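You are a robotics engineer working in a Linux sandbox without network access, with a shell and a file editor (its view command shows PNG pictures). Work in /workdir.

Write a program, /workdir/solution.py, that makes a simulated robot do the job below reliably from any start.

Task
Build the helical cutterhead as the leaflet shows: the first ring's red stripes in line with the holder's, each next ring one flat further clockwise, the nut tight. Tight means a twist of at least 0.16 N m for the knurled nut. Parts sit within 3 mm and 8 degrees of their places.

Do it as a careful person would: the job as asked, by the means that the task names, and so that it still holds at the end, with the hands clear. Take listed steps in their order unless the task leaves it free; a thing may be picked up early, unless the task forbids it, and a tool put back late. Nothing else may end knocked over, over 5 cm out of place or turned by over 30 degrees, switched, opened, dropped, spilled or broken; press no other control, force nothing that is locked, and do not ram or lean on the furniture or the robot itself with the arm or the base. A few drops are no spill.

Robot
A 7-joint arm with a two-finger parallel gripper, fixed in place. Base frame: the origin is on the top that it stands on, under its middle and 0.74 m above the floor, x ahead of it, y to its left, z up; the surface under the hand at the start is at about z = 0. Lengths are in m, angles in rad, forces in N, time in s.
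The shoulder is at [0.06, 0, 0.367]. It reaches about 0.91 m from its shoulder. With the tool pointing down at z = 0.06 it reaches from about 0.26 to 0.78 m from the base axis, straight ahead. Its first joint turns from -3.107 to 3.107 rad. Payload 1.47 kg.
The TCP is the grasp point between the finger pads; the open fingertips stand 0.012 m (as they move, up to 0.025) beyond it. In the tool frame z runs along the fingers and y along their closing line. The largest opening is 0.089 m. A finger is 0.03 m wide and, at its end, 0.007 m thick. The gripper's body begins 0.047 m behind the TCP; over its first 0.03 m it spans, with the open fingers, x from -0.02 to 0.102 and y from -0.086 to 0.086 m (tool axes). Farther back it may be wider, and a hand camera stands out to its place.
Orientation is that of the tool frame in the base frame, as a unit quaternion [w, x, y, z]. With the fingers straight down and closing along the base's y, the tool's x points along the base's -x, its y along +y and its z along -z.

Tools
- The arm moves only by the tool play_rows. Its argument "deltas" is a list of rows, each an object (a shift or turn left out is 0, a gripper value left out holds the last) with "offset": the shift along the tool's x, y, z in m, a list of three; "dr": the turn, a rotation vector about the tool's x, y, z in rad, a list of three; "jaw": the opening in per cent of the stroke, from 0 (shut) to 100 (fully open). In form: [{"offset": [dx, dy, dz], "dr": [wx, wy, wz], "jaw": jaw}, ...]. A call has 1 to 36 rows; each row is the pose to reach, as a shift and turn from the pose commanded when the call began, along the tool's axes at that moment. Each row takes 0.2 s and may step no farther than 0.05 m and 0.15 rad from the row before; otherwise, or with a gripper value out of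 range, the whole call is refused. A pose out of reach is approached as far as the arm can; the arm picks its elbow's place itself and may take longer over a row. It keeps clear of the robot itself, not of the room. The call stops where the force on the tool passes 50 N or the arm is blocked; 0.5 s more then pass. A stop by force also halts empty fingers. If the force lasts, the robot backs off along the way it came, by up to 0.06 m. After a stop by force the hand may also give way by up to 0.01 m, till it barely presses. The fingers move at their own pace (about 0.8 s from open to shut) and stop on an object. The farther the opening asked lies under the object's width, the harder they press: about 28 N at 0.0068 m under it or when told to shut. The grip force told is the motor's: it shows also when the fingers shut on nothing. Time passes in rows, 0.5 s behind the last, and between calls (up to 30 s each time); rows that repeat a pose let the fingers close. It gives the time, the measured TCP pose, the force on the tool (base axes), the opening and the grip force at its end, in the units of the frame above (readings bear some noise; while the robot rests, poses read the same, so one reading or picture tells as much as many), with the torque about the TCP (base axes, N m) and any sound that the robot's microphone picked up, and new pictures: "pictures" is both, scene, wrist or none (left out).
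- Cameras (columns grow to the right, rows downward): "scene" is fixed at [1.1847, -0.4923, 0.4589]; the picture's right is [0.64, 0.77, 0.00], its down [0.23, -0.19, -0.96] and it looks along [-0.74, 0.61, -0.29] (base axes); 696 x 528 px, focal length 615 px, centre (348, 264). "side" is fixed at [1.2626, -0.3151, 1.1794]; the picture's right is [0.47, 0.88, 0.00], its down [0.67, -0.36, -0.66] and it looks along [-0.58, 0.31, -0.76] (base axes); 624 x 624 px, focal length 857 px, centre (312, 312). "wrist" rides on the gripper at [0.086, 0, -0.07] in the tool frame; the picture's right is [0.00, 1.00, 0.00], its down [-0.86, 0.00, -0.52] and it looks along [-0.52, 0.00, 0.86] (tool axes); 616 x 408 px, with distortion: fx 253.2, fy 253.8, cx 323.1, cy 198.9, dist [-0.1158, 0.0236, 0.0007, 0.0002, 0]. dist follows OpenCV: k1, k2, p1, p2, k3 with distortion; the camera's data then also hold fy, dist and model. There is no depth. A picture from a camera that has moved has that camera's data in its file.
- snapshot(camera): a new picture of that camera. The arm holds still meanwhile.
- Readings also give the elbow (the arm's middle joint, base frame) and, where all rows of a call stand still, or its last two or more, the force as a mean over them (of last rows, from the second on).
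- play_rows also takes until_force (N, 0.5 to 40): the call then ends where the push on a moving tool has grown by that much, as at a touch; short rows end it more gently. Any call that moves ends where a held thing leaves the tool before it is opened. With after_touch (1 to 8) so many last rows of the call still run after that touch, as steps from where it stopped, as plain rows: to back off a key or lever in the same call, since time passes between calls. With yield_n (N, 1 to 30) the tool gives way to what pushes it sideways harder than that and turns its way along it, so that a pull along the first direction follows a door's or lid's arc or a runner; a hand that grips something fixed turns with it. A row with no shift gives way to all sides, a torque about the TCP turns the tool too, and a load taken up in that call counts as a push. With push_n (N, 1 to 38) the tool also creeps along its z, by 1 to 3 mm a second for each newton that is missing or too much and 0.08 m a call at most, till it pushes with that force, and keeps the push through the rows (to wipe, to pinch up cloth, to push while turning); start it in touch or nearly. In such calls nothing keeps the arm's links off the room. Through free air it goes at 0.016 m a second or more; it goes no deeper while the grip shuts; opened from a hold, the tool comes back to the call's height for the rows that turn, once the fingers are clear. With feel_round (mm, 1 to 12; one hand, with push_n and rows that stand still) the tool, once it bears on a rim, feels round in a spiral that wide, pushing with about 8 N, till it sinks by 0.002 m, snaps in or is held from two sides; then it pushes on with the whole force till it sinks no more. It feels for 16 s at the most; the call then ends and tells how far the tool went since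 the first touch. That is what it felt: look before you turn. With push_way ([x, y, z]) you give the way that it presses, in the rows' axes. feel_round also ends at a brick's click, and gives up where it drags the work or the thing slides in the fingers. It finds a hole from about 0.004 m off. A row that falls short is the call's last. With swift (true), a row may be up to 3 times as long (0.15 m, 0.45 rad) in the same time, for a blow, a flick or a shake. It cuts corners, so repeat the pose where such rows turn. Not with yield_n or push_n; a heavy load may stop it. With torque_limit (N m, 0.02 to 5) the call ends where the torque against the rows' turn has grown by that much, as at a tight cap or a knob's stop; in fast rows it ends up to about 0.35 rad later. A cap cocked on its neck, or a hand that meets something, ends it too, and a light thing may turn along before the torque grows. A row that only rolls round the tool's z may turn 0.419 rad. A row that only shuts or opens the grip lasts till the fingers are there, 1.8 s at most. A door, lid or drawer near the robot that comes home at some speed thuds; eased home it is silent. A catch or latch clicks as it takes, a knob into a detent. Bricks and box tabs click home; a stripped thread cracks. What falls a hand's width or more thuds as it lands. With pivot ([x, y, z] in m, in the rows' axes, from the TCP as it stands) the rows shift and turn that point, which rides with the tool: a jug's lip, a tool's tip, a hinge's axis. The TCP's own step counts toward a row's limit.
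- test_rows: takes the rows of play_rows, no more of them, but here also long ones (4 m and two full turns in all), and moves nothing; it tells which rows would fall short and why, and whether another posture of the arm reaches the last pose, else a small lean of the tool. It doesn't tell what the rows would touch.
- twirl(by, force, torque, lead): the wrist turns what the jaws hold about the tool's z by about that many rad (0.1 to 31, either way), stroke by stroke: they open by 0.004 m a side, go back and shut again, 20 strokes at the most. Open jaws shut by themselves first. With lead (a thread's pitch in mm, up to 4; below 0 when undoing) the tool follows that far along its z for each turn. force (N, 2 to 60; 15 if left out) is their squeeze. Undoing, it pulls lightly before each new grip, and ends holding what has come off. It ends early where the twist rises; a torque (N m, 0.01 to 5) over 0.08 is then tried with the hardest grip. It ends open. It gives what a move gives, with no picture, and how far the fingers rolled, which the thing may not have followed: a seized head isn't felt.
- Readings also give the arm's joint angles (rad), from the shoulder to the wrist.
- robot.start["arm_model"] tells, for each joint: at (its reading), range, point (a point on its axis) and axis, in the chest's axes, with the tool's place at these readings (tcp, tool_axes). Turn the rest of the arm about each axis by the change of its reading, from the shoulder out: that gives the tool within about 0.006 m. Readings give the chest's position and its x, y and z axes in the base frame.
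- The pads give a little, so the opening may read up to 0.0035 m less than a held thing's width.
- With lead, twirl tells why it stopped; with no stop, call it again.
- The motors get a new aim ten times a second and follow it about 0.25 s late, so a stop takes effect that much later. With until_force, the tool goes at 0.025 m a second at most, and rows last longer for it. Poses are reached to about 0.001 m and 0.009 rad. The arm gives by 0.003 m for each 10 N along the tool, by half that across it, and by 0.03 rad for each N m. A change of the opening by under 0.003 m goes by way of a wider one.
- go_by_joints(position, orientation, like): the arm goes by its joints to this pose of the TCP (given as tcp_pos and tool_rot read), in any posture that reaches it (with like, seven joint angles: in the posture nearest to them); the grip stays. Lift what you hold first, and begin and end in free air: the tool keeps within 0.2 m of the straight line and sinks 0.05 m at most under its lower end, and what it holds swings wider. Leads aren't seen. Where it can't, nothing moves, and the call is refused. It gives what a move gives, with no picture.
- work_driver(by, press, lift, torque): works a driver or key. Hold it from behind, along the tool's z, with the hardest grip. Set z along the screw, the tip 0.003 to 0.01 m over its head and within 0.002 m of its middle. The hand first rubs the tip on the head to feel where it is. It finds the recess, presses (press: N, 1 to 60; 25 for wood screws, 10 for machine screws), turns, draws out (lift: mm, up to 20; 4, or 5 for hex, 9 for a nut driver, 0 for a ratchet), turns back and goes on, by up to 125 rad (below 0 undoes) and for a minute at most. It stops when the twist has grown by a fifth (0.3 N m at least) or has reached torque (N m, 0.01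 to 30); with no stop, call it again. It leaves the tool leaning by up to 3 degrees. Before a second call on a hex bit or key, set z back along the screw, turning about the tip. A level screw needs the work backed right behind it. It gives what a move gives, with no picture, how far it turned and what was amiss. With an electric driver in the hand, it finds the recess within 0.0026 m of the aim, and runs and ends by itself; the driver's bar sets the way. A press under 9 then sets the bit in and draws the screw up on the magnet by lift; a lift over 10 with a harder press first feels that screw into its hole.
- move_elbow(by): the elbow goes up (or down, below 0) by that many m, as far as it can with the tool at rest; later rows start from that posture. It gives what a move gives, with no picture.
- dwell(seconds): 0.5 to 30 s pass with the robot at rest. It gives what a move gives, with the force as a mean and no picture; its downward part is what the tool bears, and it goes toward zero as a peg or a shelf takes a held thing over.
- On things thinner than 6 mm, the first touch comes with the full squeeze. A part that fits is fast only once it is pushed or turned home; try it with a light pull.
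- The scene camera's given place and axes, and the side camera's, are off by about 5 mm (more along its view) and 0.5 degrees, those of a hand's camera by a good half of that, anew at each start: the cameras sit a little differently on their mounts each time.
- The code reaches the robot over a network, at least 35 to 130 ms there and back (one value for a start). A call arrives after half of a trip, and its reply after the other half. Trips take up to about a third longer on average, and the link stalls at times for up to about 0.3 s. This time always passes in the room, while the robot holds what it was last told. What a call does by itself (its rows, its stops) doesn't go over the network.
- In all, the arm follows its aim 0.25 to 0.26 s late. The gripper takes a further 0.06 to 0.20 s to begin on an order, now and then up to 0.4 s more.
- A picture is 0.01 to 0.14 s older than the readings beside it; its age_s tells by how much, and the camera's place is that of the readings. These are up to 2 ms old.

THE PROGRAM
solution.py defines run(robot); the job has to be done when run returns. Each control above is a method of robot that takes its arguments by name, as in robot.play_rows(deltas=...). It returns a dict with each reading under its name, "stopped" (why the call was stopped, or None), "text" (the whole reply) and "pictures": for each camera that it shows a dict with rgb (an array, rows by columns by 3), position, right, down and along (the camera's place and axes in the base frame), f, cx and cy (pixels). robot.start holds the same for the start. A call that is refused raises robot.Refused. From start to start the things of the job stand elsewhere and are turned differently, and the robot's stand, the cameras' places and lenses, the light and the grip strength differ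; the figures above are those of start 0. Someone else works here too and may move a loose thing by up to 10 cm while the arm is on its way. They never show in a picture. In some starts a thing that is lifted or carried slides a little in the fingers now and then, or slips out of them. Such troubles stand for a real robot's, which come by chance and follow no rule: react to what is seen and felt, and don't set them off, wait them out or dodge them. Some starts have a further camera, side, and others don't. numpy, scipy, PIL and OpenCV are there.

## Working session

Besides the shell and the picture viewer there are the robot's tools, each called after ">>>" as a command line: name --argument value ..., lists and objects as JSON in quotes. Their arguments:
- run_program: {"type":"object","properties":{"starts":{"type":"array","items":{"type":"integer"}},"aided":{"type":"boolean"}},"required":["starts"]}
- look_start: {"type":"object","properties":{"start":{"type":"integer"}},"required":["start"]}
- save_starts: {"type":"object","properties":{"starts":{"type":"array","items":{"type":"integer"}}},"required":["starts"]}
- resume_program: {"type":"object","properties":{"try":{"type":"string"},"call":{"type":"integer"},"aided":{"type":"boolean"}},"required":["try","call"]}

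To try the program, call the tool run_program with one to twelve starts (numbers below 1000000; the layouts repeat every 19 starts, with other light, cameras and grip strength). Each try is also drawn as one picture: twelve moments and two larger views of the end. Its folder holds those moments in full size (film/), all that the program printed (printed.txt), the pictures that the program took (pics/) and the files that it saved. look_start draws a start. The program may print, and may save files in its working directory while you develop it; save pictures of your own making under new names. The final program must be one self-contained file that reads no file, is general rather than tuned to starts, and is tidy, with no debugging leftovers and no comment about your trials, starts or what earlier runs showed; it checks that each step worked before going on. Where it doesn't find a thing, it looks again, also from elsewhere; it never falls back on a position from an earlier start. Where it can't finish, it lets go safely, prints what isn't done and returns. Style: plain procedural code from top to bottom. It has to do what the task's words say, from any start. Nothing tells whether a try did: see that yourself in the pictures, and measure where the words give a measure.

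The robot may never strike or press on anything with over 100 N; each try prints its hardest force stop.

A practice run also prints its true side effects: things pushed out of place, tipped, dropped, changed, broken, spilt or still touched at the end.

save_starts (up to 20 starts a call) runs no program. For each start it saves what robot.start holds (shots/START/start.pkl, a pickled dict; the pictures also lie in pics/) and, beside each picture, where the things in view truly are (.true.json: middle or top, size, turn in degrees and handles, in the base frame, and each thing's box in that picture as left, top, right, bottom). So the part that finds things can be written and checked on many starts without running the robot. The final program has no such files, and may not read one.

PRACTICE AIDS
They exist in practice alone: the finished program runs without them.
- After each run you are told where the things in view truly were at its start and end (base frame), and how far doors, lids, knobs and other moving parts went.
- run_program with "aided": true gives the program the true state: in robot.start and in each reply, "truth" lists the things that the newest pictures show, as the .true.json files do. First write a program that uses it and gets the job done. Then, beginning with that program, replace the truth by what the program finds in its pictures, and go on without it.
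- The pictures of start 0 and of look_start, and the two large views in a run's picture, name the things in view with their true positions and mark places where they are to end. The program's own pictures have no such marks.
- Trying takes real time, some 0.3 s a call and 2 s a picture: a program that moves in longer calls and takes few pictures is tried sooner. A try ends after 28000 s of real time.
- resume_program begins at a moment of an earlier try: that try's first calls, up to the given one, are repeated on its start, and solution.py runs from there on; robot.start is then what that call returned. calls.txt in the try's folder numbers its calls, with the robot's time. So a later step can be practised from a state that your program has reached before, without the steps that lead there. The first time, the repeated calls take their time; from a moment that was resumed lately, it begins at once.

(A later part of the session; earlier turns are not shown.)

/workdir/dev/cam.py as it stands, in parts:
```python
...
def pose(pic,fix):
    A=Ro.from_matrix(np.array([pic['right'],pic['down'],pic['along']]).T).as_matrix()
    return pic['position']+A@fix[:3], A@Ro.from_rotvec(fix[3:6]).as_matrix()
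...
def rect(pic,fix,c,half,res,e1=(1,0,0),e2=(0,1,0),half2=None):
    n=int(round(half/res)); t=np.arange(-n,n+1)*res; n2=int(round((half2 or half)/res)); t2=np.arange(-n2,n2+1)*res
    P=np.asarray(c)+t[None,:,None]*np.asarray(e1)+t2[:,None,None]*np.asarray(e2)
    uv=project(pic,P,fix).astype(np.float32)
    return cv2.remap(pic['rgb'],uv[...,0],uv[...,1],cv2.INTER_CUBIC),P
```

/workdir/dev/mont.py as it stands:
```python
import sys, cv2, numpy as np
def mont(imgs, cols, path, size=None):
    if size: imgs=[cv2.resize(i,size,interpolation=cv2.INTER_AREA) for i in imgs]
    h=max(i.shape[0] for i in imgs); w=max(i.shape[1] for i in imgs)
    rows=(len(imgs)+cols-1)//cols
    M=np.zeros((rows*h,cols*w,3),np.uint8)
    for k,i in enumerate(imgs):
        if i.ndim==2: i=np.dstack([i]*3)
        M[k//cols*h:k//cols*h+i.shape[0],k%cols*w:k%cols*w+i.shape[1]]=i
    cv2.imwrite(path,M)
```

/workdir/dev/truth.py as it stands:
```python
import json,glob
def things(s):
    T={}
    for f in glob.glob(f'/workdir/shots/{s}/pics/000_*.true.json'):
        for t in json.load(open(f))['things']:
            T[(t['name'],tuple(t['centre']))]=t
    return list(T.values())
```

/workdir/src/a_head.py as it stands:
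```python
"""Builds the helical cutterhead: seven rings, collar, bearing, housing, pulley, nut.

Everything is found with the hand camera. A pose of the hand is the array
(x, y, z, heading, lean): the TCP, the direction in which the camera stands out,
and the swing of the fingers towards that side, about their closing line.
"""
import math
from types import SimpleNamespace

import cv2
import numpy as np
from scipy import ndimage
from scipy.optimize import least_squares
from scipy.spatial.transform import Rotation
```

```bash
cd /workdir; python3 -c "
import sys; sys.path.insert(0,'dev')
from cam import *; from mont import *
L=pickle.load(open('runs/006_start0/log.pkl','rb')); L4=pickle.load(open('runs/004_start0/log.pkl','rb'))
ims=[d['pic']['rgb'][:,:,::-1] for d in L4[10:13]+[L[0],L[2],L[3],L[15],L[17],L[20]]]
mont(ims,3,'view/a.png')
for d in L4[10:]: print(d['tag'],d['tcp_pos'],d['tool_rot'])
"; cat runs/006_start0/calls.txt | tail -30; cat runs/006_start0/printed.txt | tail -40 | cut -c1-400
```

```text
cutter ring [0.3693, 0.1042, 0.0489] [0.003, 0.826, -0.564, -0.002]
cutter ring [0.381, 0.0806, 0.0329] [-0.002, 0.826, -0.564, -0.001]
ball bearing [0.5944, 0.1308, 0.0443] [0.0, 0.826, -0.564, 0.001]
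ball bearing [0.6022, 0.1074, 0.0297] [0.0, 0.825, -0.565, 0.001]
bearing housing [0.4573, 0.0734, 0.0467] [0.003, 0.826, -0.564, -0.001]
bearing housing [0.4685, 0.0504, 0.0319] [-0.002, 0.826, -0.564, -0.001]
drive pulley [0.7715, 0.0528, 0.0524] [0.0, 0.988, 0.002, 0.152]
drive pulley [0.7953, 0.0511, 0.0368] [-0.001, 0.989, -0.002, 0.149]
knurled nut [0.6976, 0.1838, 0.0469] [-0.002, 0.826, -0.563, -0.001]
knurled nut [0.7065, 0.1601, 0.0324] [0.002, 0.824, -0.566, 0.0]
260 362.0 s snapshot
261 363.8 s play_rows
262 363.8 s snapshot
263 363.9 s snapshot
264 365.1 s play_rows
265 366.1 s play_rows
266 368.2 s play_rows
267 370.0 s play_rows
268 370.0 s snapshot
269 372.2 s play_rows
270 373.5 s play_rows
271 375.7 s play_rows
272 375.7 s snapshot
273 377.7 s play_rows
274 378.7 s play_rows
275 378.8 s snapshot
276 378.9 s snapshot
277 380.6 s play_rows
278 380.7 s snapshot
279 380.8 s snapshot
280 442.3 s twirl
281 442.4 s snapshot
282 502.2 s twirl
283 502.2 s snapshot
284 534.7 s twirl
285 534.8 s snapshot
286 536.2 s play_rows
287 536.2 s snapshot
288 536.3 s snapshot
289 537.5 s play_rows
joint angles: [0.492, 0.138, -0.072, 2.231, 0.024, 0.784, 2.73]
elbow: [0.143, 0.0384, 0.6524]
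chest position: [0.0, -0.0002, 0.3669]
chest axes: [[1.0, 0.0, 0.0], [0.0, 1.0, 0.0], [0.0, 0.0, 1.0]]
fingers rolled: 18.326
strokes: 7
{'name': 'knurled nut', 'centre': [0.48, 0.19, 0.19], 'size': [0.029, 0.029, 0.013], 'yaw': 141.0, 'tilt': 0, 'foot_top_z': [0.184, 0.197]}
time_s: 502.2
tcp_pos: [0.4803, 0.1901, 0.2081]
tool_rot: [-0.002, -0.394, 0.919, 0.005]
force: [0.7, 0.0, 0.9]
mean force: [-0.14, -0.03, -0.07]
torque: [0.01, 0.03, 0.01]
grip_width: 0.0449
grasp_force: 0.0
joint angles: [0.438, 0.143, -0.017, 2.236, 0.017, 0.766, 2.738]
elbow: [0.1455, 0.0392, 0.6475]
chest position: [0.0, -0.0002, 0.3669]
chest axes: [[1.0, 0.0, 0.0], [0.0, 1.0, 0.0], [0.0, 0.0, 1.0]]
fingers rolled: 15.708
strokes: 6
{'name': 'knurled nut', 'centre': [0.48, 0.19, 0.187], 'size': [0.029, 0.029, 0.013], 'yaw': -40.0, 'tilt': 0, 'foot_top_z': [0.18, 0.193]}
time_s: 534.7
tcp_pos: [0.4804, 0.1897, 0.2067]
tool_rot: [-0.003, 0.985, 0.171, -0.006]
force: [-0.5, -0.2, -0.6]
mean force: [-0.01, 0.15, -0.04]
torque: [-0.04, 0.02, 0.01]
grip_width: 0.0449
grasp_force: 0.1
joint angles: [0.234, 0.152, 0.19, 2.232, -0.028, 0.77, 0.099]
elbow: [0.1485, 0.0304, 0.6466]
chest position: [0.0, -0.0002, 0.3669]
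chest axes: [[1.0, 0.0, 0.0], [0.0, 1.0, 0.0], [0.0, 0.0, 1.0]]
fingers rolled: 3.211
strokes: 4
stopped: the twist at the wrist rose to the torque asked for
{'name': 'knurled nut', 'centre': [0.48, 0.19, 0.186], 'size': [0.029, 0.029, 0.013], 'yaw': 113.0, 'tilt': 0, 'foot_top_z': [0.179, 0.192]}
open {'stopped': None, 'time_s': 536.2, 'tcp_pos': [0.4804, 0.1897, 0.2067], 'force': [-0.1, -0.1, -0.1], 'mean force': [-0.41, -0.06, 0.07], 'torque': [0.0, 0.01, -0.02], 'grip_width': 0.041, 'grasp_force': 0.2}
{'name': 'knurled nut', 'centre': [0.48, 0.19, 0.186], 'size': [0.029, 0.029, 0.013], 'yaw': 113.0, 'tilt': 0, 'foot_top_z': [0.179, 0.192]}
```

View /workdir/view/a.png

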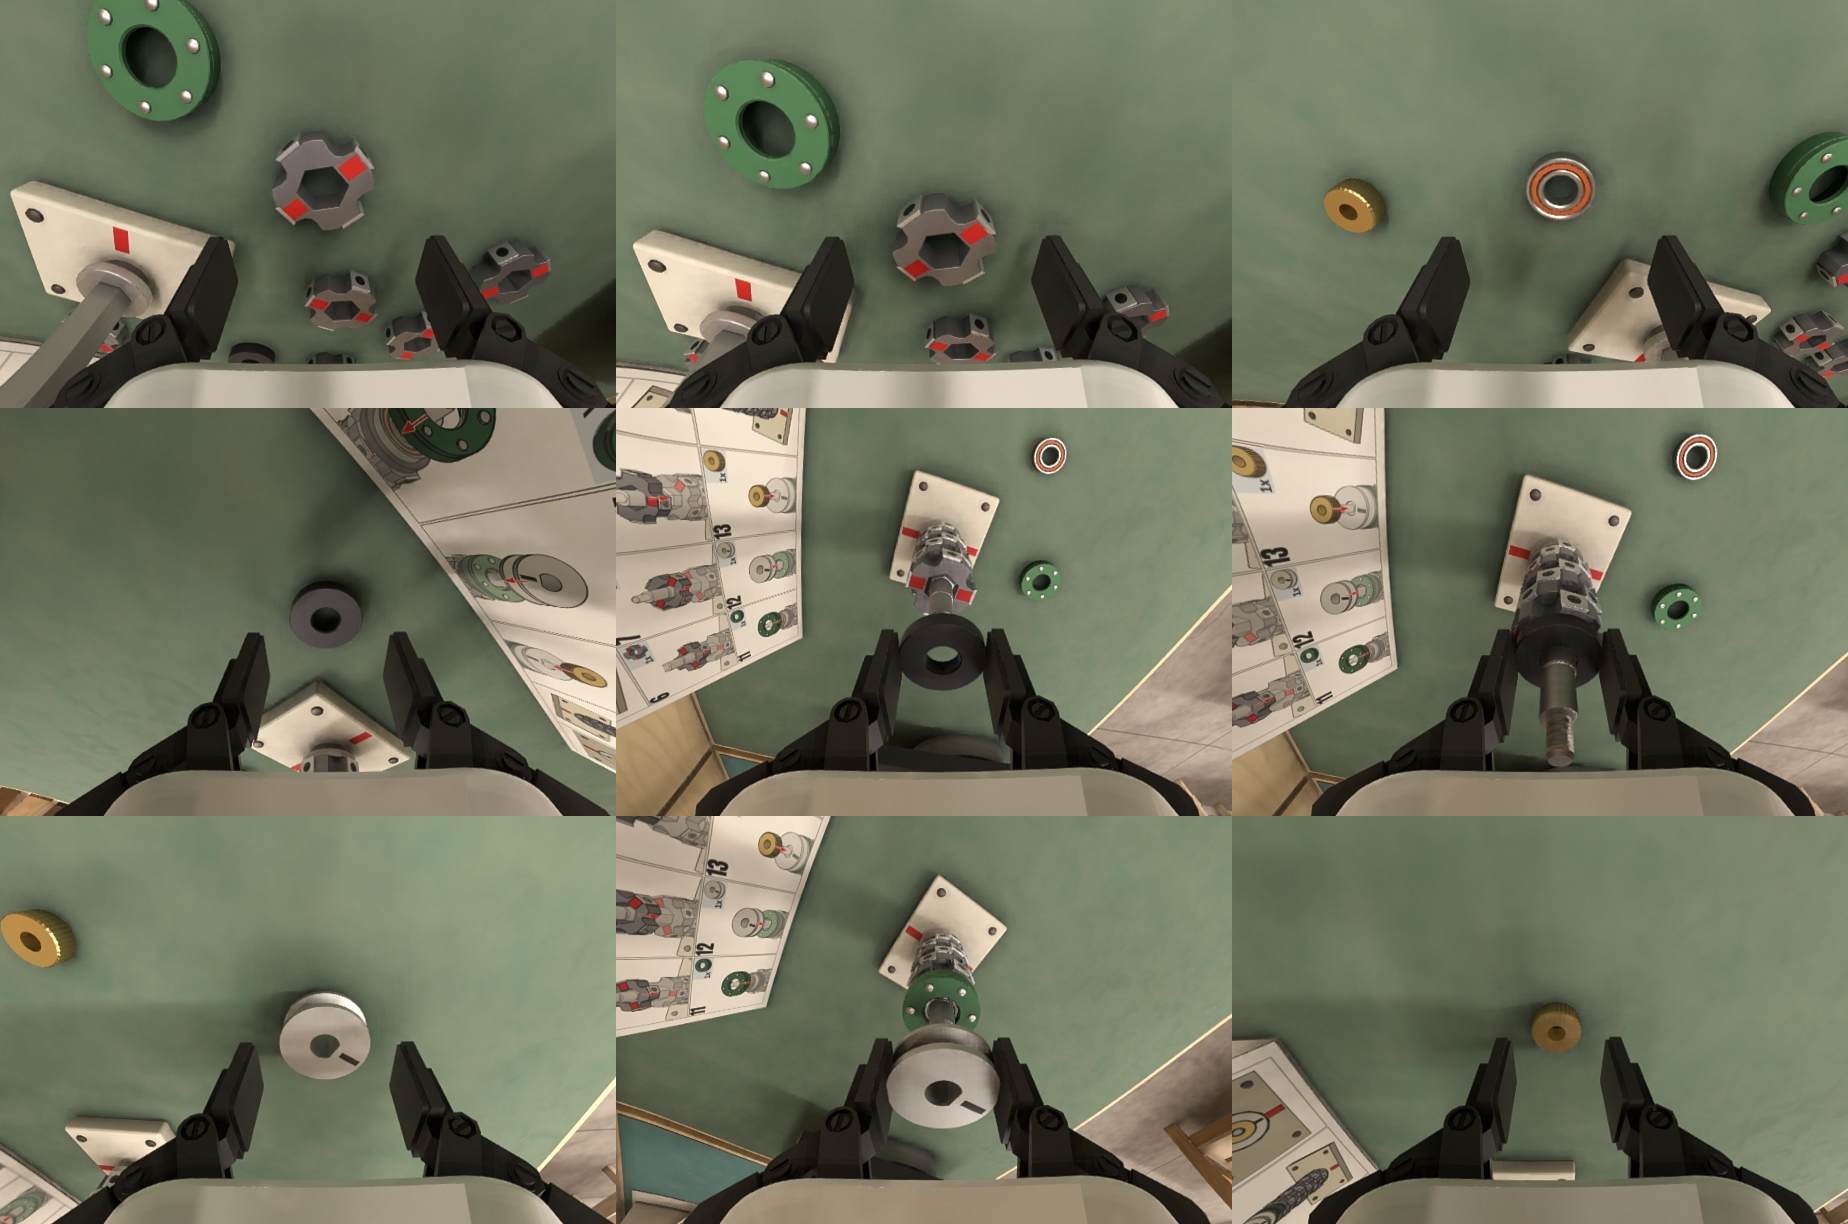

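```bash
cd /workdir; cat > dev/tops.py <<'EOF'
import sys; sys.path.insert(0,'dev')
from cam import *; from mont import *; from truth import things
L=pickle.load(open('runs/006_start0/log.pkl','rb')); L4=pickle.load(open('runs/004_start0/log.pkl','rb'))
fix,h=pickle.load(open('dev/fix0.pkl','rb'))
T=things(0); ims=[]
for d,name,z in ((L4[10],'cutter ring',.015),(L4[12],'ball bearing',.010),(L4[14],'bearing housing',.0125),(L4[16],'drive pulley',.024),(L4[18],'knurled nut',.013),(L[0],'end collar',.010)):
    t=min([t for t in T if t['name']==name],key=lambda t:np.linalg.norm(np.array(t['centre'])-d['tcp_pos']))
    a=math.radians(t.get('yaw',t.get('turn',0))); c=np.array(t['centre'])+[0.0003,-0.0007,0]; c[2]=z+0.0006
    im,P=rect(d['pic'],fix,c,0.03,0.0001,e1=(math.cos(a),math.sin(a),0),e2=(-math.sin(a),math.cos(a),0)); im=im[:,:,::-1].copy()
    for x in range(0,601,50):
        for y in range(0,601,50): cv2.circle(im,(x,y),1,(0,255,255),-1)
    cv2.circle(im,(300,300),3,(255,0,255),-1); ims.append(im); print(t)
mont(ims,3,'view/a.png')
EOF
python3 dev/tops.py; head -40 runs/006_start0/printed.txt | cut -c1-250
```

```text
{'name': 'cutter ring', 'centre': [0.38, 0.081, 0.008], 'size': [0.052, 0.052, 0.015], 'yaw': -29.0, 'tilt': 0, 'foot_top_z': [0.0, 0.015], 'box': [294, 335, 325, 355]}
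{'name': 'ball bearing', 'centre': [0.602, 0.108, 0.005], 'size': [0.034, 0.034, 0.01], 'yaw': 82.0, 'tilt': 0, 'foot_top_z': [0.0, 0.01], 'box': [399, 380, 422, 397]}
{'name': 'bearing housing', 'centre': [0.468, 0.05, 0.007], 'size': [0.052, 0.052, 0.014], 'yaw': -29.0, 'tilt': 0, 'foot_top_z': [0.0, 0.014], 'box': [310, 357, 342, 379]}
{'name': 'drive pulley', 'centre': [0.796, 0.052, 0.012], 'size': [0.049, 0.049, 0.024], 'yaw': -35.0, 'tilt': 0, 'foot_top_z': [0.0, 0.024], 'box': [470, 437, 513, 474]}
{'name': 'knurled nut', 'centre': [0.707, 0.16, 0.007], 'size': [0.029, 0.029, 0.013], 'yaw': 96.0, 'tilt': 0, 'foot_top_z': [0.0, 0.013], 'box': [477, 395, 499, 413]}
{'name': 'end collar', 'centre': [0.376, 0.282, 0.005], 'size': [0.043, 0.043, 0.01], 'yaw': -32.0, 'tilt': 0, 'foot_top_z': [0.0, 0.01], 'box': [380, 312, 387, 324]}
-1.884589137262654
jgo want [ 0.4254  0.0372  0.      2.1692 -0.      0.9349 -1.1459] got [0.698, 0.038, -0.274, 2.168, 0.01, 0.937, -1.154] None [ 0.0002 -0.0004  0.0003]
arrive [-0.8 -1.  -0.6 -2.8 -0.  -1.8]
same [-0.7 -0.8 -0.8 -2.8 -0.  -1.8]
same [-0.7 -0.8 -0.9 -2.8 -0.  -1.8]
same [-0.7 -0.8 -0.9 -2.8 -0.  -1.8]
[0.0003, 0, 0] [-0.3 -0.1 -0.7 -2.8 -0.  -1.8]
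[0.0006, 0, 0] [-0.6 -0.1 -0.7 -2.8 -0.  -1.8]
[0.0009, 0, 0] [-0.9 -0.1 -0.7 -2.8 -0.  -1.8]
[0.0012, 0, 0] [ 0.4  0.   0.  -2.8 -0.  -1.8]
[0.0006, 0, 0] [-0.2 -0.3 -0.6 -2.8 -0.  -0.4]
[0, 0, 0] [-0.5  0.3 -0.1 -2.8 -0.  -0.4]
[0, 0.0003, 0] [-0.4 -0.1 -0.1 -2.8 -0.  -1.8]
[0, 0.0006, 0] [-0.4 -0.4 -0.1 -2.8 -0.  -1.8]
[0, 0.0009, 0] [-0.4 -0.7 -0.1 -2.8 -0.  -1.8]
[0, 0, 0] [-0.4  0.2 -0.1 -2.8 -0.  -1.8]
[0, 0, 0.001] [-0.4  0.2 -0.6 -2.8 -0.  -1.8]
[0, 0, 0.002] [ 0.7 -0.1  0.  -2.8 -0.  -1.8]
[0, 0, 0.005] [ 0.3 -0.3 -0.3 -2.8 -0.  -1.8]
[0, 0, 0.01] [ 0.3  0.3 -0.4 -2.8 -0.  -1.8]
[0, 0, 0.02] [ 0.1  0.2 -0.3 -2.8 -0.  -1.8]
[0, 0, 0.01] [ 0.2 -0.4 -0.3 -2.8 -0.  -1.8]
[0, 0, 0] [ 0.4 -0.2  0.2 -2.8 -0.  -1.8]
[0.03, 0, 0] [-0.5  0.1 -0.7 -2.8 -0.  -1.8]
[0, 0, 0] [ 0.   0.2 -0.8 -2.8 -0.  -0.4]
[0, 0.03, 0] [-0.3  0.6 -0.5 -2.8 -0.  -0.4]
[0, 0, 0] [ 0.6  0.3 -0.5 -2.8 -0.  -1.8]
slow [-0.1  0.6 -0.5 -2.8 -0.  -1.8]
slow [ 0.2 -0.3  0.2 -2.8 -0.  -1.8]
slow [-0.1  0.3 -0.5 -2.8 -0.  -1.8]
{'stopped': None, 'time_s': 225.1, 'tcp_pos': [0.4801, 0.1899, 0.1501], 'force': [0.1, -0.1, -1.3], 'torque': [0.02, 0.02, 0.01], 'grip_width': 0.052, 'grasp_force': 27.4}
stopped stopped in row 4: the force on the tool changed by as much as was asked; the commanded pose now lies on the row's line, as far along as the tool got
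{'stopped': "stopped in row 4: the force on the tool changed by as much as was asked; the commanded pose now lies on the row's line, as far along as the tool got", 'time_s': 226.6, 'tcp_pos': [0.48, 0.1898, 0.1473], 'force': [-1.5, -1.2, 0.5], 'torqu
{'name': 'cutter ring', 'centre': [0.48, 0.19, 0.129], 'size': [0.052, 0.052, 0.015], 'yaw': 0.0, 'tilt': 0, 'foot_top_z': [0.121, 0.136]}
end collar over [-0.2 -0.7  1.1  0.7  1.9  3.2] 0.0596
grip {'stopped': None, 'time_s': 242.7, 'tcp_pos': [0.3754, 0.2824, 0.0273], 'force': [-0.3, -0.1, 0.3], 'mean force': [-0.05, -0.1, 0.07], 'torque': [-0.02, -0.01, 0.0], 'grip_width': 0.044, 'grasp_force': 27.5}
above [ 0.  -0.6 -0.3  3.4  4.6  5.3]
{'name': 'end collar', 'centre': [0.479, 0.189, 0.205], 'size': [0.043, 0.043, 0.01], 'yaw': -152.0, 'tilt': 0, 'foot_top_z': [0.2, 0.21]}
stopped stopped in row 4: the force on the tool changed by as much as was asked; the commanded pose now lies on the row's line, as far along as the tool got
{'stopped': "stopped in row 4: the force on the tool changed by as much as was asked; the commanded pose now lies on the row's line, as far along as the tool got", 'time_s': 256.3, 'tcp_pos': [0.4806, 0.1896, 0.1624], 'force': [1.2, 0.0, 0.5], 'torqu
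```

View /workdir/view/a.png

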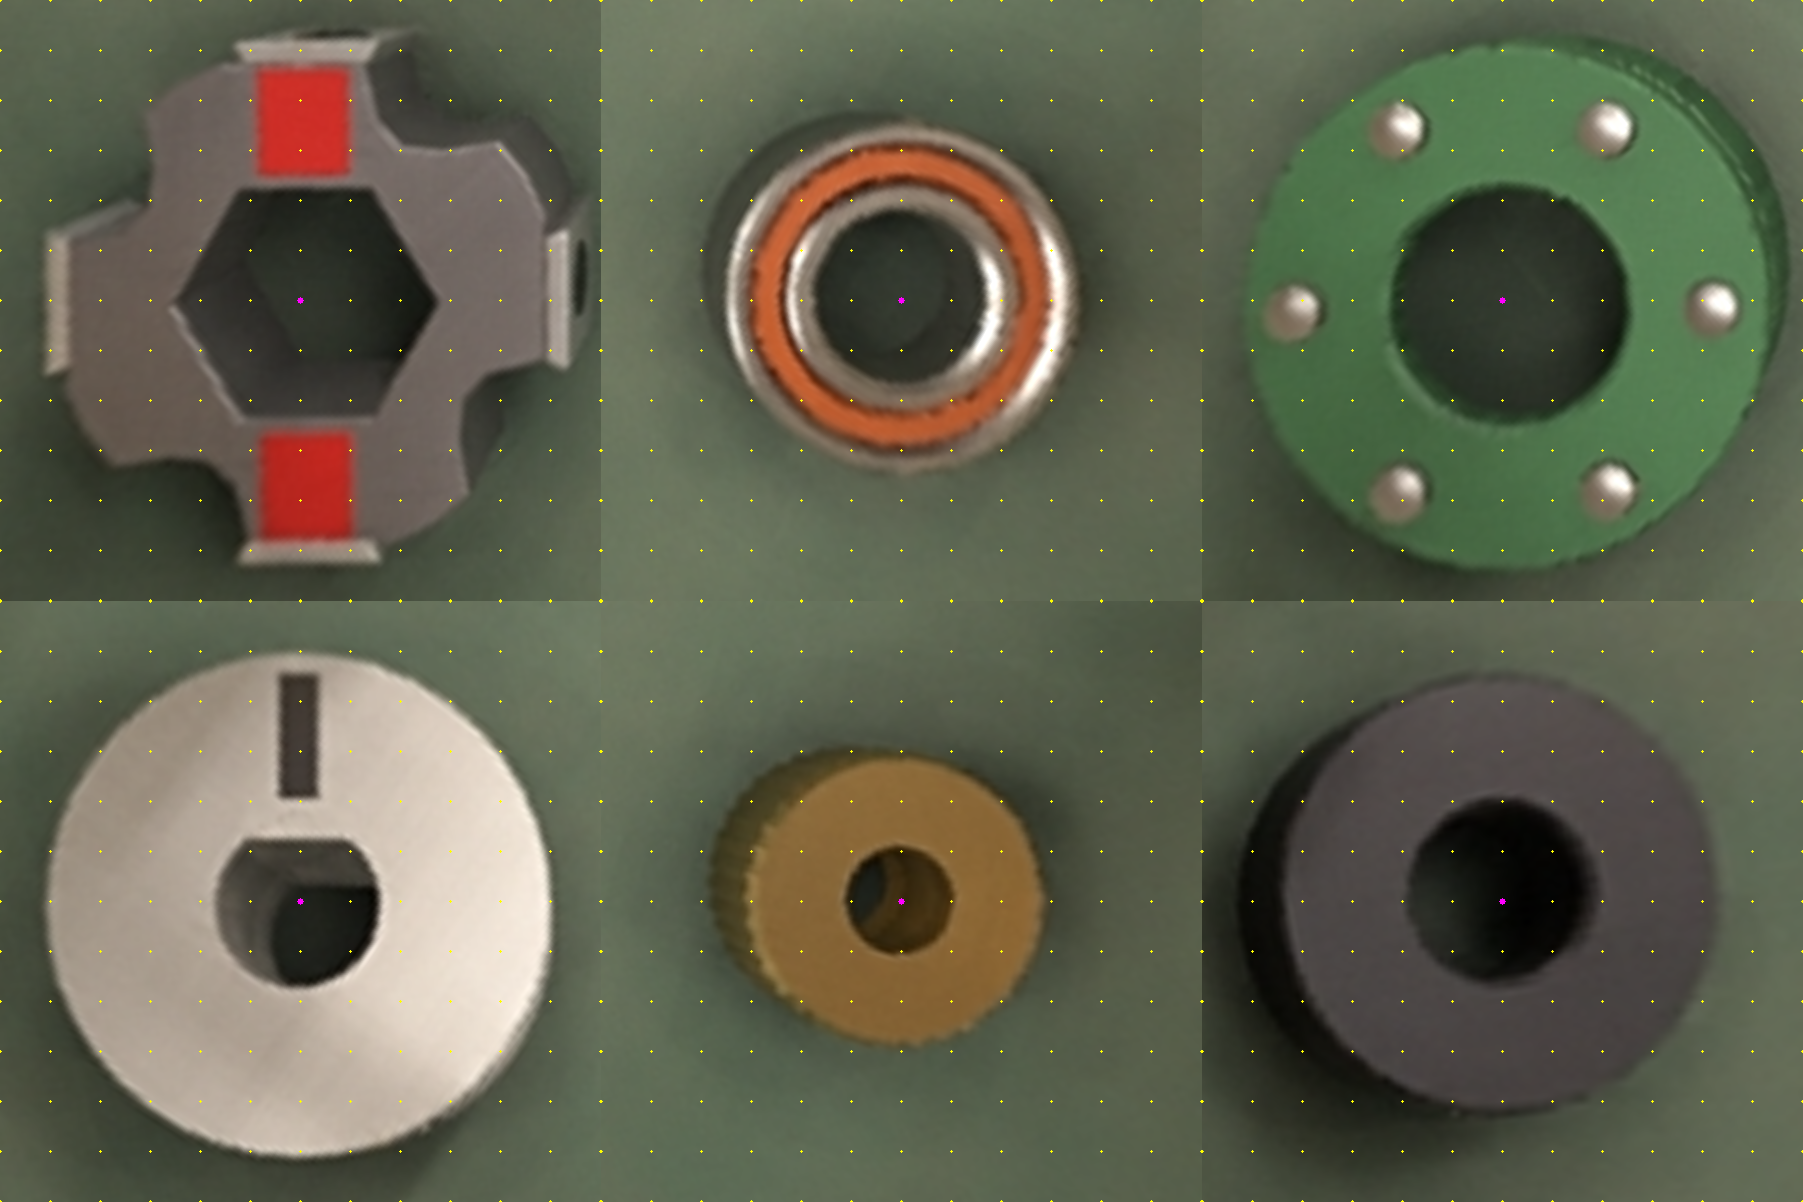

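```bash
cd /workdir; cat > dev/lay.py <<'EOF'
import sys; sys.path.insert(0,'dev')
from truth import things; import numpy as np, math, pickle
sz={}
for s in range(19):
    T=things(s); d=pickle.load(open(f'shots/{s}/start.pkl','rb'))
    for t in T: sz.setdefault(t['name'],set()).add(tuple(t['size']))
    L=[t for t in T if t['name']=='leaflet']
    P=np.array([t['centre'] for t in T if t['name']!='leaflet']); r=np.hypot(P[:,0]-.06,P[:,1]); az=np.arctan2(P[:,1],P[:,0]-.06)
    print(s,len(P),np.sort(r)[[0,1,-2,-1]].round(2),az.min().round(2),az.max().round(2),[(l['centre'],l['yaw']) for l in L],d['joint angles'], d['tcp_pos'])
print(sz)
EOF
python3 dev/lay.py; python3 dev/holder0.py | cut -c1-60
```

```text
0 12 [0.2  0.27 0.67 0.74] 0.07 1.1 [] [0.956, -0.719, -0.251, 2.176, -0.166, 1.667, -2.393] [0.2903, 0.1359, 0.483]
1 12 [0.26 0.33 0.75 0.8 ] 0.35 1.33 [] [1.614, -0.539, -0.953, 1.925, -0.433, 1.552, -2.395] [0.4388, 0.1385, 0.4511]
2 12 [0.16 0.26 0.81 0.81] -0.88 0.27 [] [1.4, -1.108, -0.894, 2.278, -0.78, 1.707, -2.382] [0.3918, -0.0096, 0.3817]
3 12 [0.13 0.14 0.63 0.71] -1.5 -0.02 [] [-1.356, 0.159, -0.037, 1.457, 0.005, 1.525, 1.747] [0.1537, -0.5111, 0.4633]
4 12 [0.17 0.26 0.69 0.8 ] -0.05 0.75 [([0.53, 0.419, 0.133], 0.0)] [0.44, 0.009, 0.113, 1.794, -0.002, 1.339, -2.588] [0.4703, 0.2529, 0.4093]
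5 12 [0.19 0.27 0.76 0.79] 0.14 1.6 [] [1.351, -0.817, -0.796, 2.199, -0.548, 1.581, -2.407] [0.3927, 0.0579, 0.4172]
6 12 [0.16 0.23 0.63 0.75] 0.07 1.04 [] [1.192, -0.942, -0.899, 2.159, -0.691, 1.663, -2.662] [0.4058, -0.0721, 0.4103]
7 12 [0.23 0.26 0.68 0.78] 0.17 1.32 [([0.493, 0.511, 0.133], 2.0)] [0.675, -0.188, -0.01, 2.009, -0.002, 1.321, -2.477] [0.3939, 0.2611, 0.4087]
8 12 [0.22 0.23 0.53 0.68] -0.39 1.33 [([0.607, 0.255, 0.133], -90.0)] [0.648, -0.206, 0.126, 1.937, 0.026, 1.408, -2.375] [0.3549, 0.2969, 0.4387]
9 12 [0.13 0.23 0.7  0.72] 0.01 1.37 [([0.464, 0.521, 0.133], 0.0)] [0.85, 0.063, 0.122, 1.695, -0.009, 1.384, -2.168] [0.342, 0.4101, 0.4217]
10 12 [0.25 0.33 0.69 0.69] 0.18 1.41 [] [1.426, -0.951, -0.789, 2.051, -0.637, 1.813, -2.421] [0.3917, 0.0047, 0.4633]
11 12 [0.18 0.27 0.69 0.73] -0.14 0.87 [] [1.065, -0.778, -0.374, 2.178, -0.26, 1.702, -2.384] [0.3025, 0.1056, 0.4821]
12 12 [0.18 0.27 0.63 0.69] 0.27 1.61 [] [0.794, -0.204, -0.19, 2.072, -0.04, 1.271, -2.522] [0.4093, 0.2315, 0.3905]
13 12 [0.25 0.29 0.69 0.75] 0.38 1.5 [] [1.408, -0.171, 0.103, 2.082, 0.019, 1.23, -1.637] [0.0818, 0.4264, 0.3764]
14 12 [0.21 0.29 0.74 0.76] -0.93 0.56 [] [0.447, 0.01, 0.112, 1.728, -0.002, 1.403, -2.583] [0.4693, 0.2553, 0.432]
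15 12 [0.26 0.29 0.67 0.75] 0.4 1.5 [] [1.398, -1.112, -0.897, 2.281, -0.785, 1.707, -2.384] [0.3916, -0.0113, 0.3799]
16 12 [0.14 0.25 0.66 0.7 ] 0.03 1.24 [([0.476, 0.457, 0.133], 3.0)] [0.702, -0.159, 0.154, 1.861, 0.024, 1.438, -2.292] [0.3383, 0.3304, 0.4489]
17 12 [0.18 0.27 0.69 0.82] -0.18 1.18 [] [1.108, -0.572, -0.424, 2.197, -0.225, 1.478, -2.374] [0.3435, 0.166, 0.4358]
18 12 [0.29 0.3  0.71 0.81] 0.05 1.39 [] [0.946, 0.086, 0.101, 1.569, -0.009, 1.487, -2.094] [0.3137, 0.4319, 0.4565]
{'cutter ring': {(0.052, 0.052, 0.015)}, 'end collar': {(0.043, 0.043, 0.01)}, 'ball bearing': {(0.034, 0.034, 0.01)}, 'bearing housing': {(0.052, 0.052, 0.014)}, 'drive pulley': {(0.049, 0.049, 0.024)}, 'knurled nut': {(0.029, 0.029, 0.013)}, 'leaflet': {(0.42, 0.193, 0.265)}}
0 [0.479 0.187] 0 score 0.77 next 0.48 0.90s r 0.46 [-0.27 -
1 [0.478 0.34 ] 0 score 0.81 next 0.47 0.84s r 0.54 [-0.31 -
2 [ 0.446 -0.289] 135 score 0.79 next 0.48 0.80s r 0.48 [-0.
3 [ 0.238 -0.334] 90 score 0.77 next 0.52 0.79s r 0.38 [-0.3
4 [0.53  0.139] 0 score 0.74 next 0.42 0.79s r 0.49 [-0.34 -
5 [0.483 0.235] 0 score 0.81 next 0.46 0.80s r 0.48 [-0.43 -
6 [0.481 0.189] 0 score 0.81 next 0.47 0.79s r 0.46 [-0.3  -
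7 [0.481 0.234] 0 score 0.78 next 0.46 0.79s r 0.48 [-0.34 -
8 [0.337 0.168] 90 score 0.78 next 0.48 0.79s r 0.32 [-0.32 
9 [0.477 0.236] 0 score 0.78 next 0.42 0.77s r 0.48 [-0.33 -
10 [0.479 0.341] 0 score 0.77 next 0.56 0.79s r 0.54 [-0.36 
11 [0.528 0.139] 0 score 0.79 next 0.51 0.78s r 0.49 [-0.3  
12 [0.382 0.334] 0 score 0.84 next 0.50 0.77s r 0.46 [-0.34 
13 [0.433 0.342] 0 score 0.72 next 0.46 0.78s r 0.51 [-0.34 
14 [0.502 0.024] 45 score 0.83 next 0.42 0.81s r 0.44 [-0.38
15 [0.428 0.337] 0 score 0.80 next 0.63 0.77s r 0.50 [-0.35 
16 [0.473 0.192] 0 score 0.78 next 0.44 0.78s r 0.46 [-0.32 
17 [0.524 0.145] 0 score 0.77 next 0.46 0.79s r 0.49 [-0.33 
18 [0.479 0.336] 0 score 0.76 next 0.43 0.80s r 0.54 [-0.36 
```

```bash
cd /workdir; cat > src/a_head.py <<'EOF'
"""Builds the helical cutterhead: seven rings, collar, bearing, housing, pulley, nut.

Everything is found with the hand camera. A pose of the hand is the array
(x, y, z, heading, lean): the TCP, the direction in which the camera stands out,
and the swing of the fingers towards that side, about their closing line.
A thing's place is the middle of its foot.
"""
import itertools
import math
from collections import namedtuple
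from types import SimpleNamespace

import cv2
import numpy as np
from scipy import ndimage
from scipy.optimize import least_squares
from scipy.spatial.transform import Rotation
EOF
cat > src/b_const.py <<'EOF'

# The robot.
SHOULDER = np.array([0.06, 0.0, 0.367])
ARM_REACH = 0.646               # from the shoulder to the wrist
STROKE = 0.0889
EYE = np.array([0.086, 0.0, -0.07])
TRAVEL = 0.32                   # the TCP's height on its ways, over shaft and leaflet

# The parts. A part is gripped with the fingertips this far (lift) over its foot.
RING, COLLAR, BEARING = "cutter ring", "end collar", "ball bearing"
HOUSING, PULLEY, NUT = "bearing housing", "drive pulley", "knurled nut"
Size = namedtuple("Size", "radius height bore lift")
SIZES = {
    RING: Size(0.0260, 0.0150, 0.0115, 0.002),
    COLLAR: Size(0.0218, 0.0100, 0.0092, 0.001),
    BEARING: Size(0.0173, 0.0100, 0.0088, 0.001),
    HOUSING: Size(0.0260, 0.0125, 0.0120, 0.001),
    PULLEY: Size(0.0250, 0.0240, 0.0083, 0.005),
    NUT: Size(0.0147, 0.0130, 0.0053, 0.001),
}

# The leaflet's steps: the part, the height of its seat, and its turn against the holder.
Step = namedtuple("Step", "kind seat turn")
STEPS = [Step(RING, 0.030 + 0.015 * k, -k * math.pi / 3) for k in range(7)] + [
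    Step(COLLAR, 0.135, None), Step(BEARING, 0.145, None), Step(HOUSING, 0.145, None),
    Step(PULLEY, 0.155, 0.0), Step(NUT, 0.179, None)]

# The holder, in its own frame: x along the plate, y along its stripes, towards the leaflet.
PLATE = np.array([0.064, 0.047, 0.016])
SCREWS = np.array([[x, y, 0.0165] for x in (-0.052, 0.052) for y in (-0.035, 0.035)])
STRIPES = np.array([[0.0, y, 0.016] for y in (-0.036, 0.036)])
HEX_TOP, SHAFT_TOP = 0.135, 0.195

# The leaflet, from the middle of its lower edge: half its width, the place of its upper edge, its depth.
LEAFLET_HALF, LEAFLET_TOP, LEAFLET_DEPTH = 0.21, np.array([0.0, 0.145, 0.265]), 0.2

job = SimpleNamespace()         # all that is known and changes during a run


class Setback(Exception):
    """A step didn't go as it should."""
EOF
cat > src/c_geom.py <<'EOF'


# ---------------------------------------------------------------- geometry

def wrap(angle, period=2 * math.pi):
    return (angle + period / 2) % period - period / 2


def unit(angle):
    return np.array([math.cos(angle), math.sin(angle), 0.0])


def up(height):
    return np.array([0.0, 0.0, height])


def spin(angle):
    c, s = math.cos(angle), math.sin(angle)
    return np.array([[c, -s, 0], [s, c, 0], [0, 0, 1]])


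def turned(vector):
    return Rotation.from_rotvec(vector).as_matrix()


def yaw_of(axes):
    return math.atan2(axes[1, 0], axes[0, 0])


def apart(a, b):
    """Level distance between points."""
    return np.hypot(a[..., 0] - b[..., 0], a[..., 1] - b[..., 1])


def bearing_of(point):
    return math.atan2(point[1] - SHOULDER[1], point[0] - SHOULDER[0])


def corners(low, high):
    return np.array(list(itertools.product(*zip(low, high))))


def hand_axes(pose):
    return spin(pose[3]) @ np.diag([1.0, -1.0, -1.0]) @ turned([0.0, pose[4], 0.0])


def hand_pose(point, heading, lean=0.0):
    """The heading is kept within half a turn of the arm's bearing, as the last joint is."""
    bearing = bearing_of(point)
    return np.array([*point, bearing + wrap(heading - bearing), lean])


def raised(pose, height):
    return pose + [0.0, 0.0, height, 0.0, 0.0]


def fingertip(opening):
    """How far the fingertips stand beyond the TCP; the fingers swing on links."""
    return math.sqrt(0.055 ** 2 - (opening / 2 - 0.009) ** 2) - 0.030


def finger_boxes(opening):
    """Boxes round the tip, the pad and the links of each finger, in the tool frame."""
    half, tip = opening / 2, fingertip(opening)
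    one = [((-0.015, half, tip - 0.012), (0.015, half + 0.008, tip)),
           ((-0.015, half, tip - 0.040), (0.015, half + 0.015, tip - 0.012)),
           ((-0.020, half, -0.077), (0.020, half + 0.042, tip - 0.040))]
    return [np.array(box) * [1, side, 1] for side in (-1, 1) for box in one]


# ---------------------------------------------------------------- pictures

def picture_of(reply):
    """The hand camera's picture in a reply, with the tool's pose and the part that the hand doesn't hide."""
    shot = reply["pictures"]["wrist"]
    picture = SimpleNamespace(image=shot["rgb"].astype(np.float32), lens=shot, tcp=np.array(reply["tcp_pos"]),
                              tool=camera_axes(shot) @ job.drawn_eye_axes.T)
    picture.free = np.ones(picture.image.shape[:2], np.uint8)
    for box in finger_boxes(reply["grip_width"]) + [((-0.04, -0.09, -0.06), (0.02, 0.09, -0.047))]:
        pixels = project(picture, picture.tcp + corners(*box) @ picture.tool.T)
        cv2.fillConvexPoly(picture.free, cv2.convexHull(pixels.astype(np.int32)), 0)
    picture.free = cv2.erode(picture.free, np.ones((11, 11)), borderValue=0)
    return picture


def camera_axes(shot):
    return Rotation.from_matrix(np.column_stack([shot["right"], shot["down"], shot["along"]])).as_matrix()


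def camera_place(picture):
    return picture.tcp + picture.tool @ job.eye


def project(picture, points):
    """Pixels of points in the base frame; far outside for those that the lens can't see."""
    local = (points - camera_place(picture)) @ (picture.tool @ job.eye_axes)
    depth = np.maximum(local[..., 2], 1e-3)
    x, y = local[..., 0] / depth, local[..., 1] / depth
    lens = picture.lens
    k1, k2, p1, p2, k3 = lens.get("dist", np.zeros(5))
    rr = np.minimum(x * x + y * y, 4.0)
    gain = 1 + rr * (k1 + rr * (k2 + rr * k3))
    u = x * gain + 2 * p1 * x * y + p2 * (rr + 2 * x * x)
    v = y * gain + 2 * p2 * x * y + p1 * (rr + 2 * y * y)
    return np.clip(np.stack([u * lens["f"] + lens["cx"], v * lens.get("fy", lens["f"]) + lens["cy"]], -1), -1e4, 1e4)


def sample(picture, points):
    """Colours at a 2-D array of points, and which of them are in sight."""
    pixels = project(picture, points).astype(np.float32)
    colours = cv2.remap(picture.image, pixels, None, cv2.INTER_LINEAR, borderMode=cv2.BORDER_REPLICATE)
    return colours, cv2.remap(picture.free, pixels, None, cv2.INTER_NEAREST) > 0


def level_grid(centre, height, half, cell):
    """A level square of points; columns run along x and rows along y."""
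    steps = np.arange(-round(half / cell), round(half / cell) + 1) * cell
    x, y = np.meshgrid(centre[0] + steps, centre[1] + steps)
    return np.dstack([x, y, np.full_like(x, height)])


def brightness(colours):
    return np.log(colours.mean(axis=-1) + 8)


def tint(colours):
    """Two colour values that shadows leave alone: towards green, and from blue towards red."""
    red, green, blue = np.moveaxis(np.log(colours + 6), -1, 0)
    return np.stack([green - (red + blue) / 2, (red - blue) / 2], axis=-1)


def redness(colours):
    return np.log(colours[..., 0] + 6) - np.log(colours[..., 1] + 6)
EOF
cat > dev/load.py <<'EOF'
import sys,glob,pickle,time; sys.path.insert(0,'/workdir/dev')
for _f in sorted(glob.glob('/workdir/src/*.py')): exec(compile(open(_f).read(),_f,'exec'))
from mont import mont; from truth import things
np.set_printoptions(precision=4,suppress=True,linewidth=200)
def setup(start):
    q=start['tool_rot']; R=Rotation.from_quat([*q[1:],q[0]]).as_matrix()
    job.drawn_eye_axes=R.T@camera_axes(start['pictures']['wrist']); job.eye=EYE; job.eye_axes=job.drawn_eye_axes
def start_of(s):
    d=pickle.load(open(f'/workdir/shots/{s}/start.pkl','rb')); setup(d); return d
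def bgr(c): return np.clip(c,0,255).astype(np.uint8)[:,:,::-1].copy()
EOF
cat > dev/t1.py <<'EOF'
exec(open('/workdir/dev/load.py').read())
ims=[]
for s in (0,2,3,8):
    d=start_of(s); p=picture_of(d); t=tint(p.image)
    im=bgr(p.image); im[p.free==0]=im[p.free==0]//2+[0,0,100]
    ims+=[im,np.clip((t[...,0]+0.2)*400,0,255).astype(np.uint8),np.clip((t[...,1]+0.2)*400,0,255).astype(np.uint8)]
mont(ims,3,'view/a.png')
print([fingertip(w) for w in (.0889,.052,.03,0)])
EOF
python3 dev/t1.py
```

```text
[0.012051129592437822, 0.02230678732248808, 0.02467174773134658, 0.024258639865002145]
```

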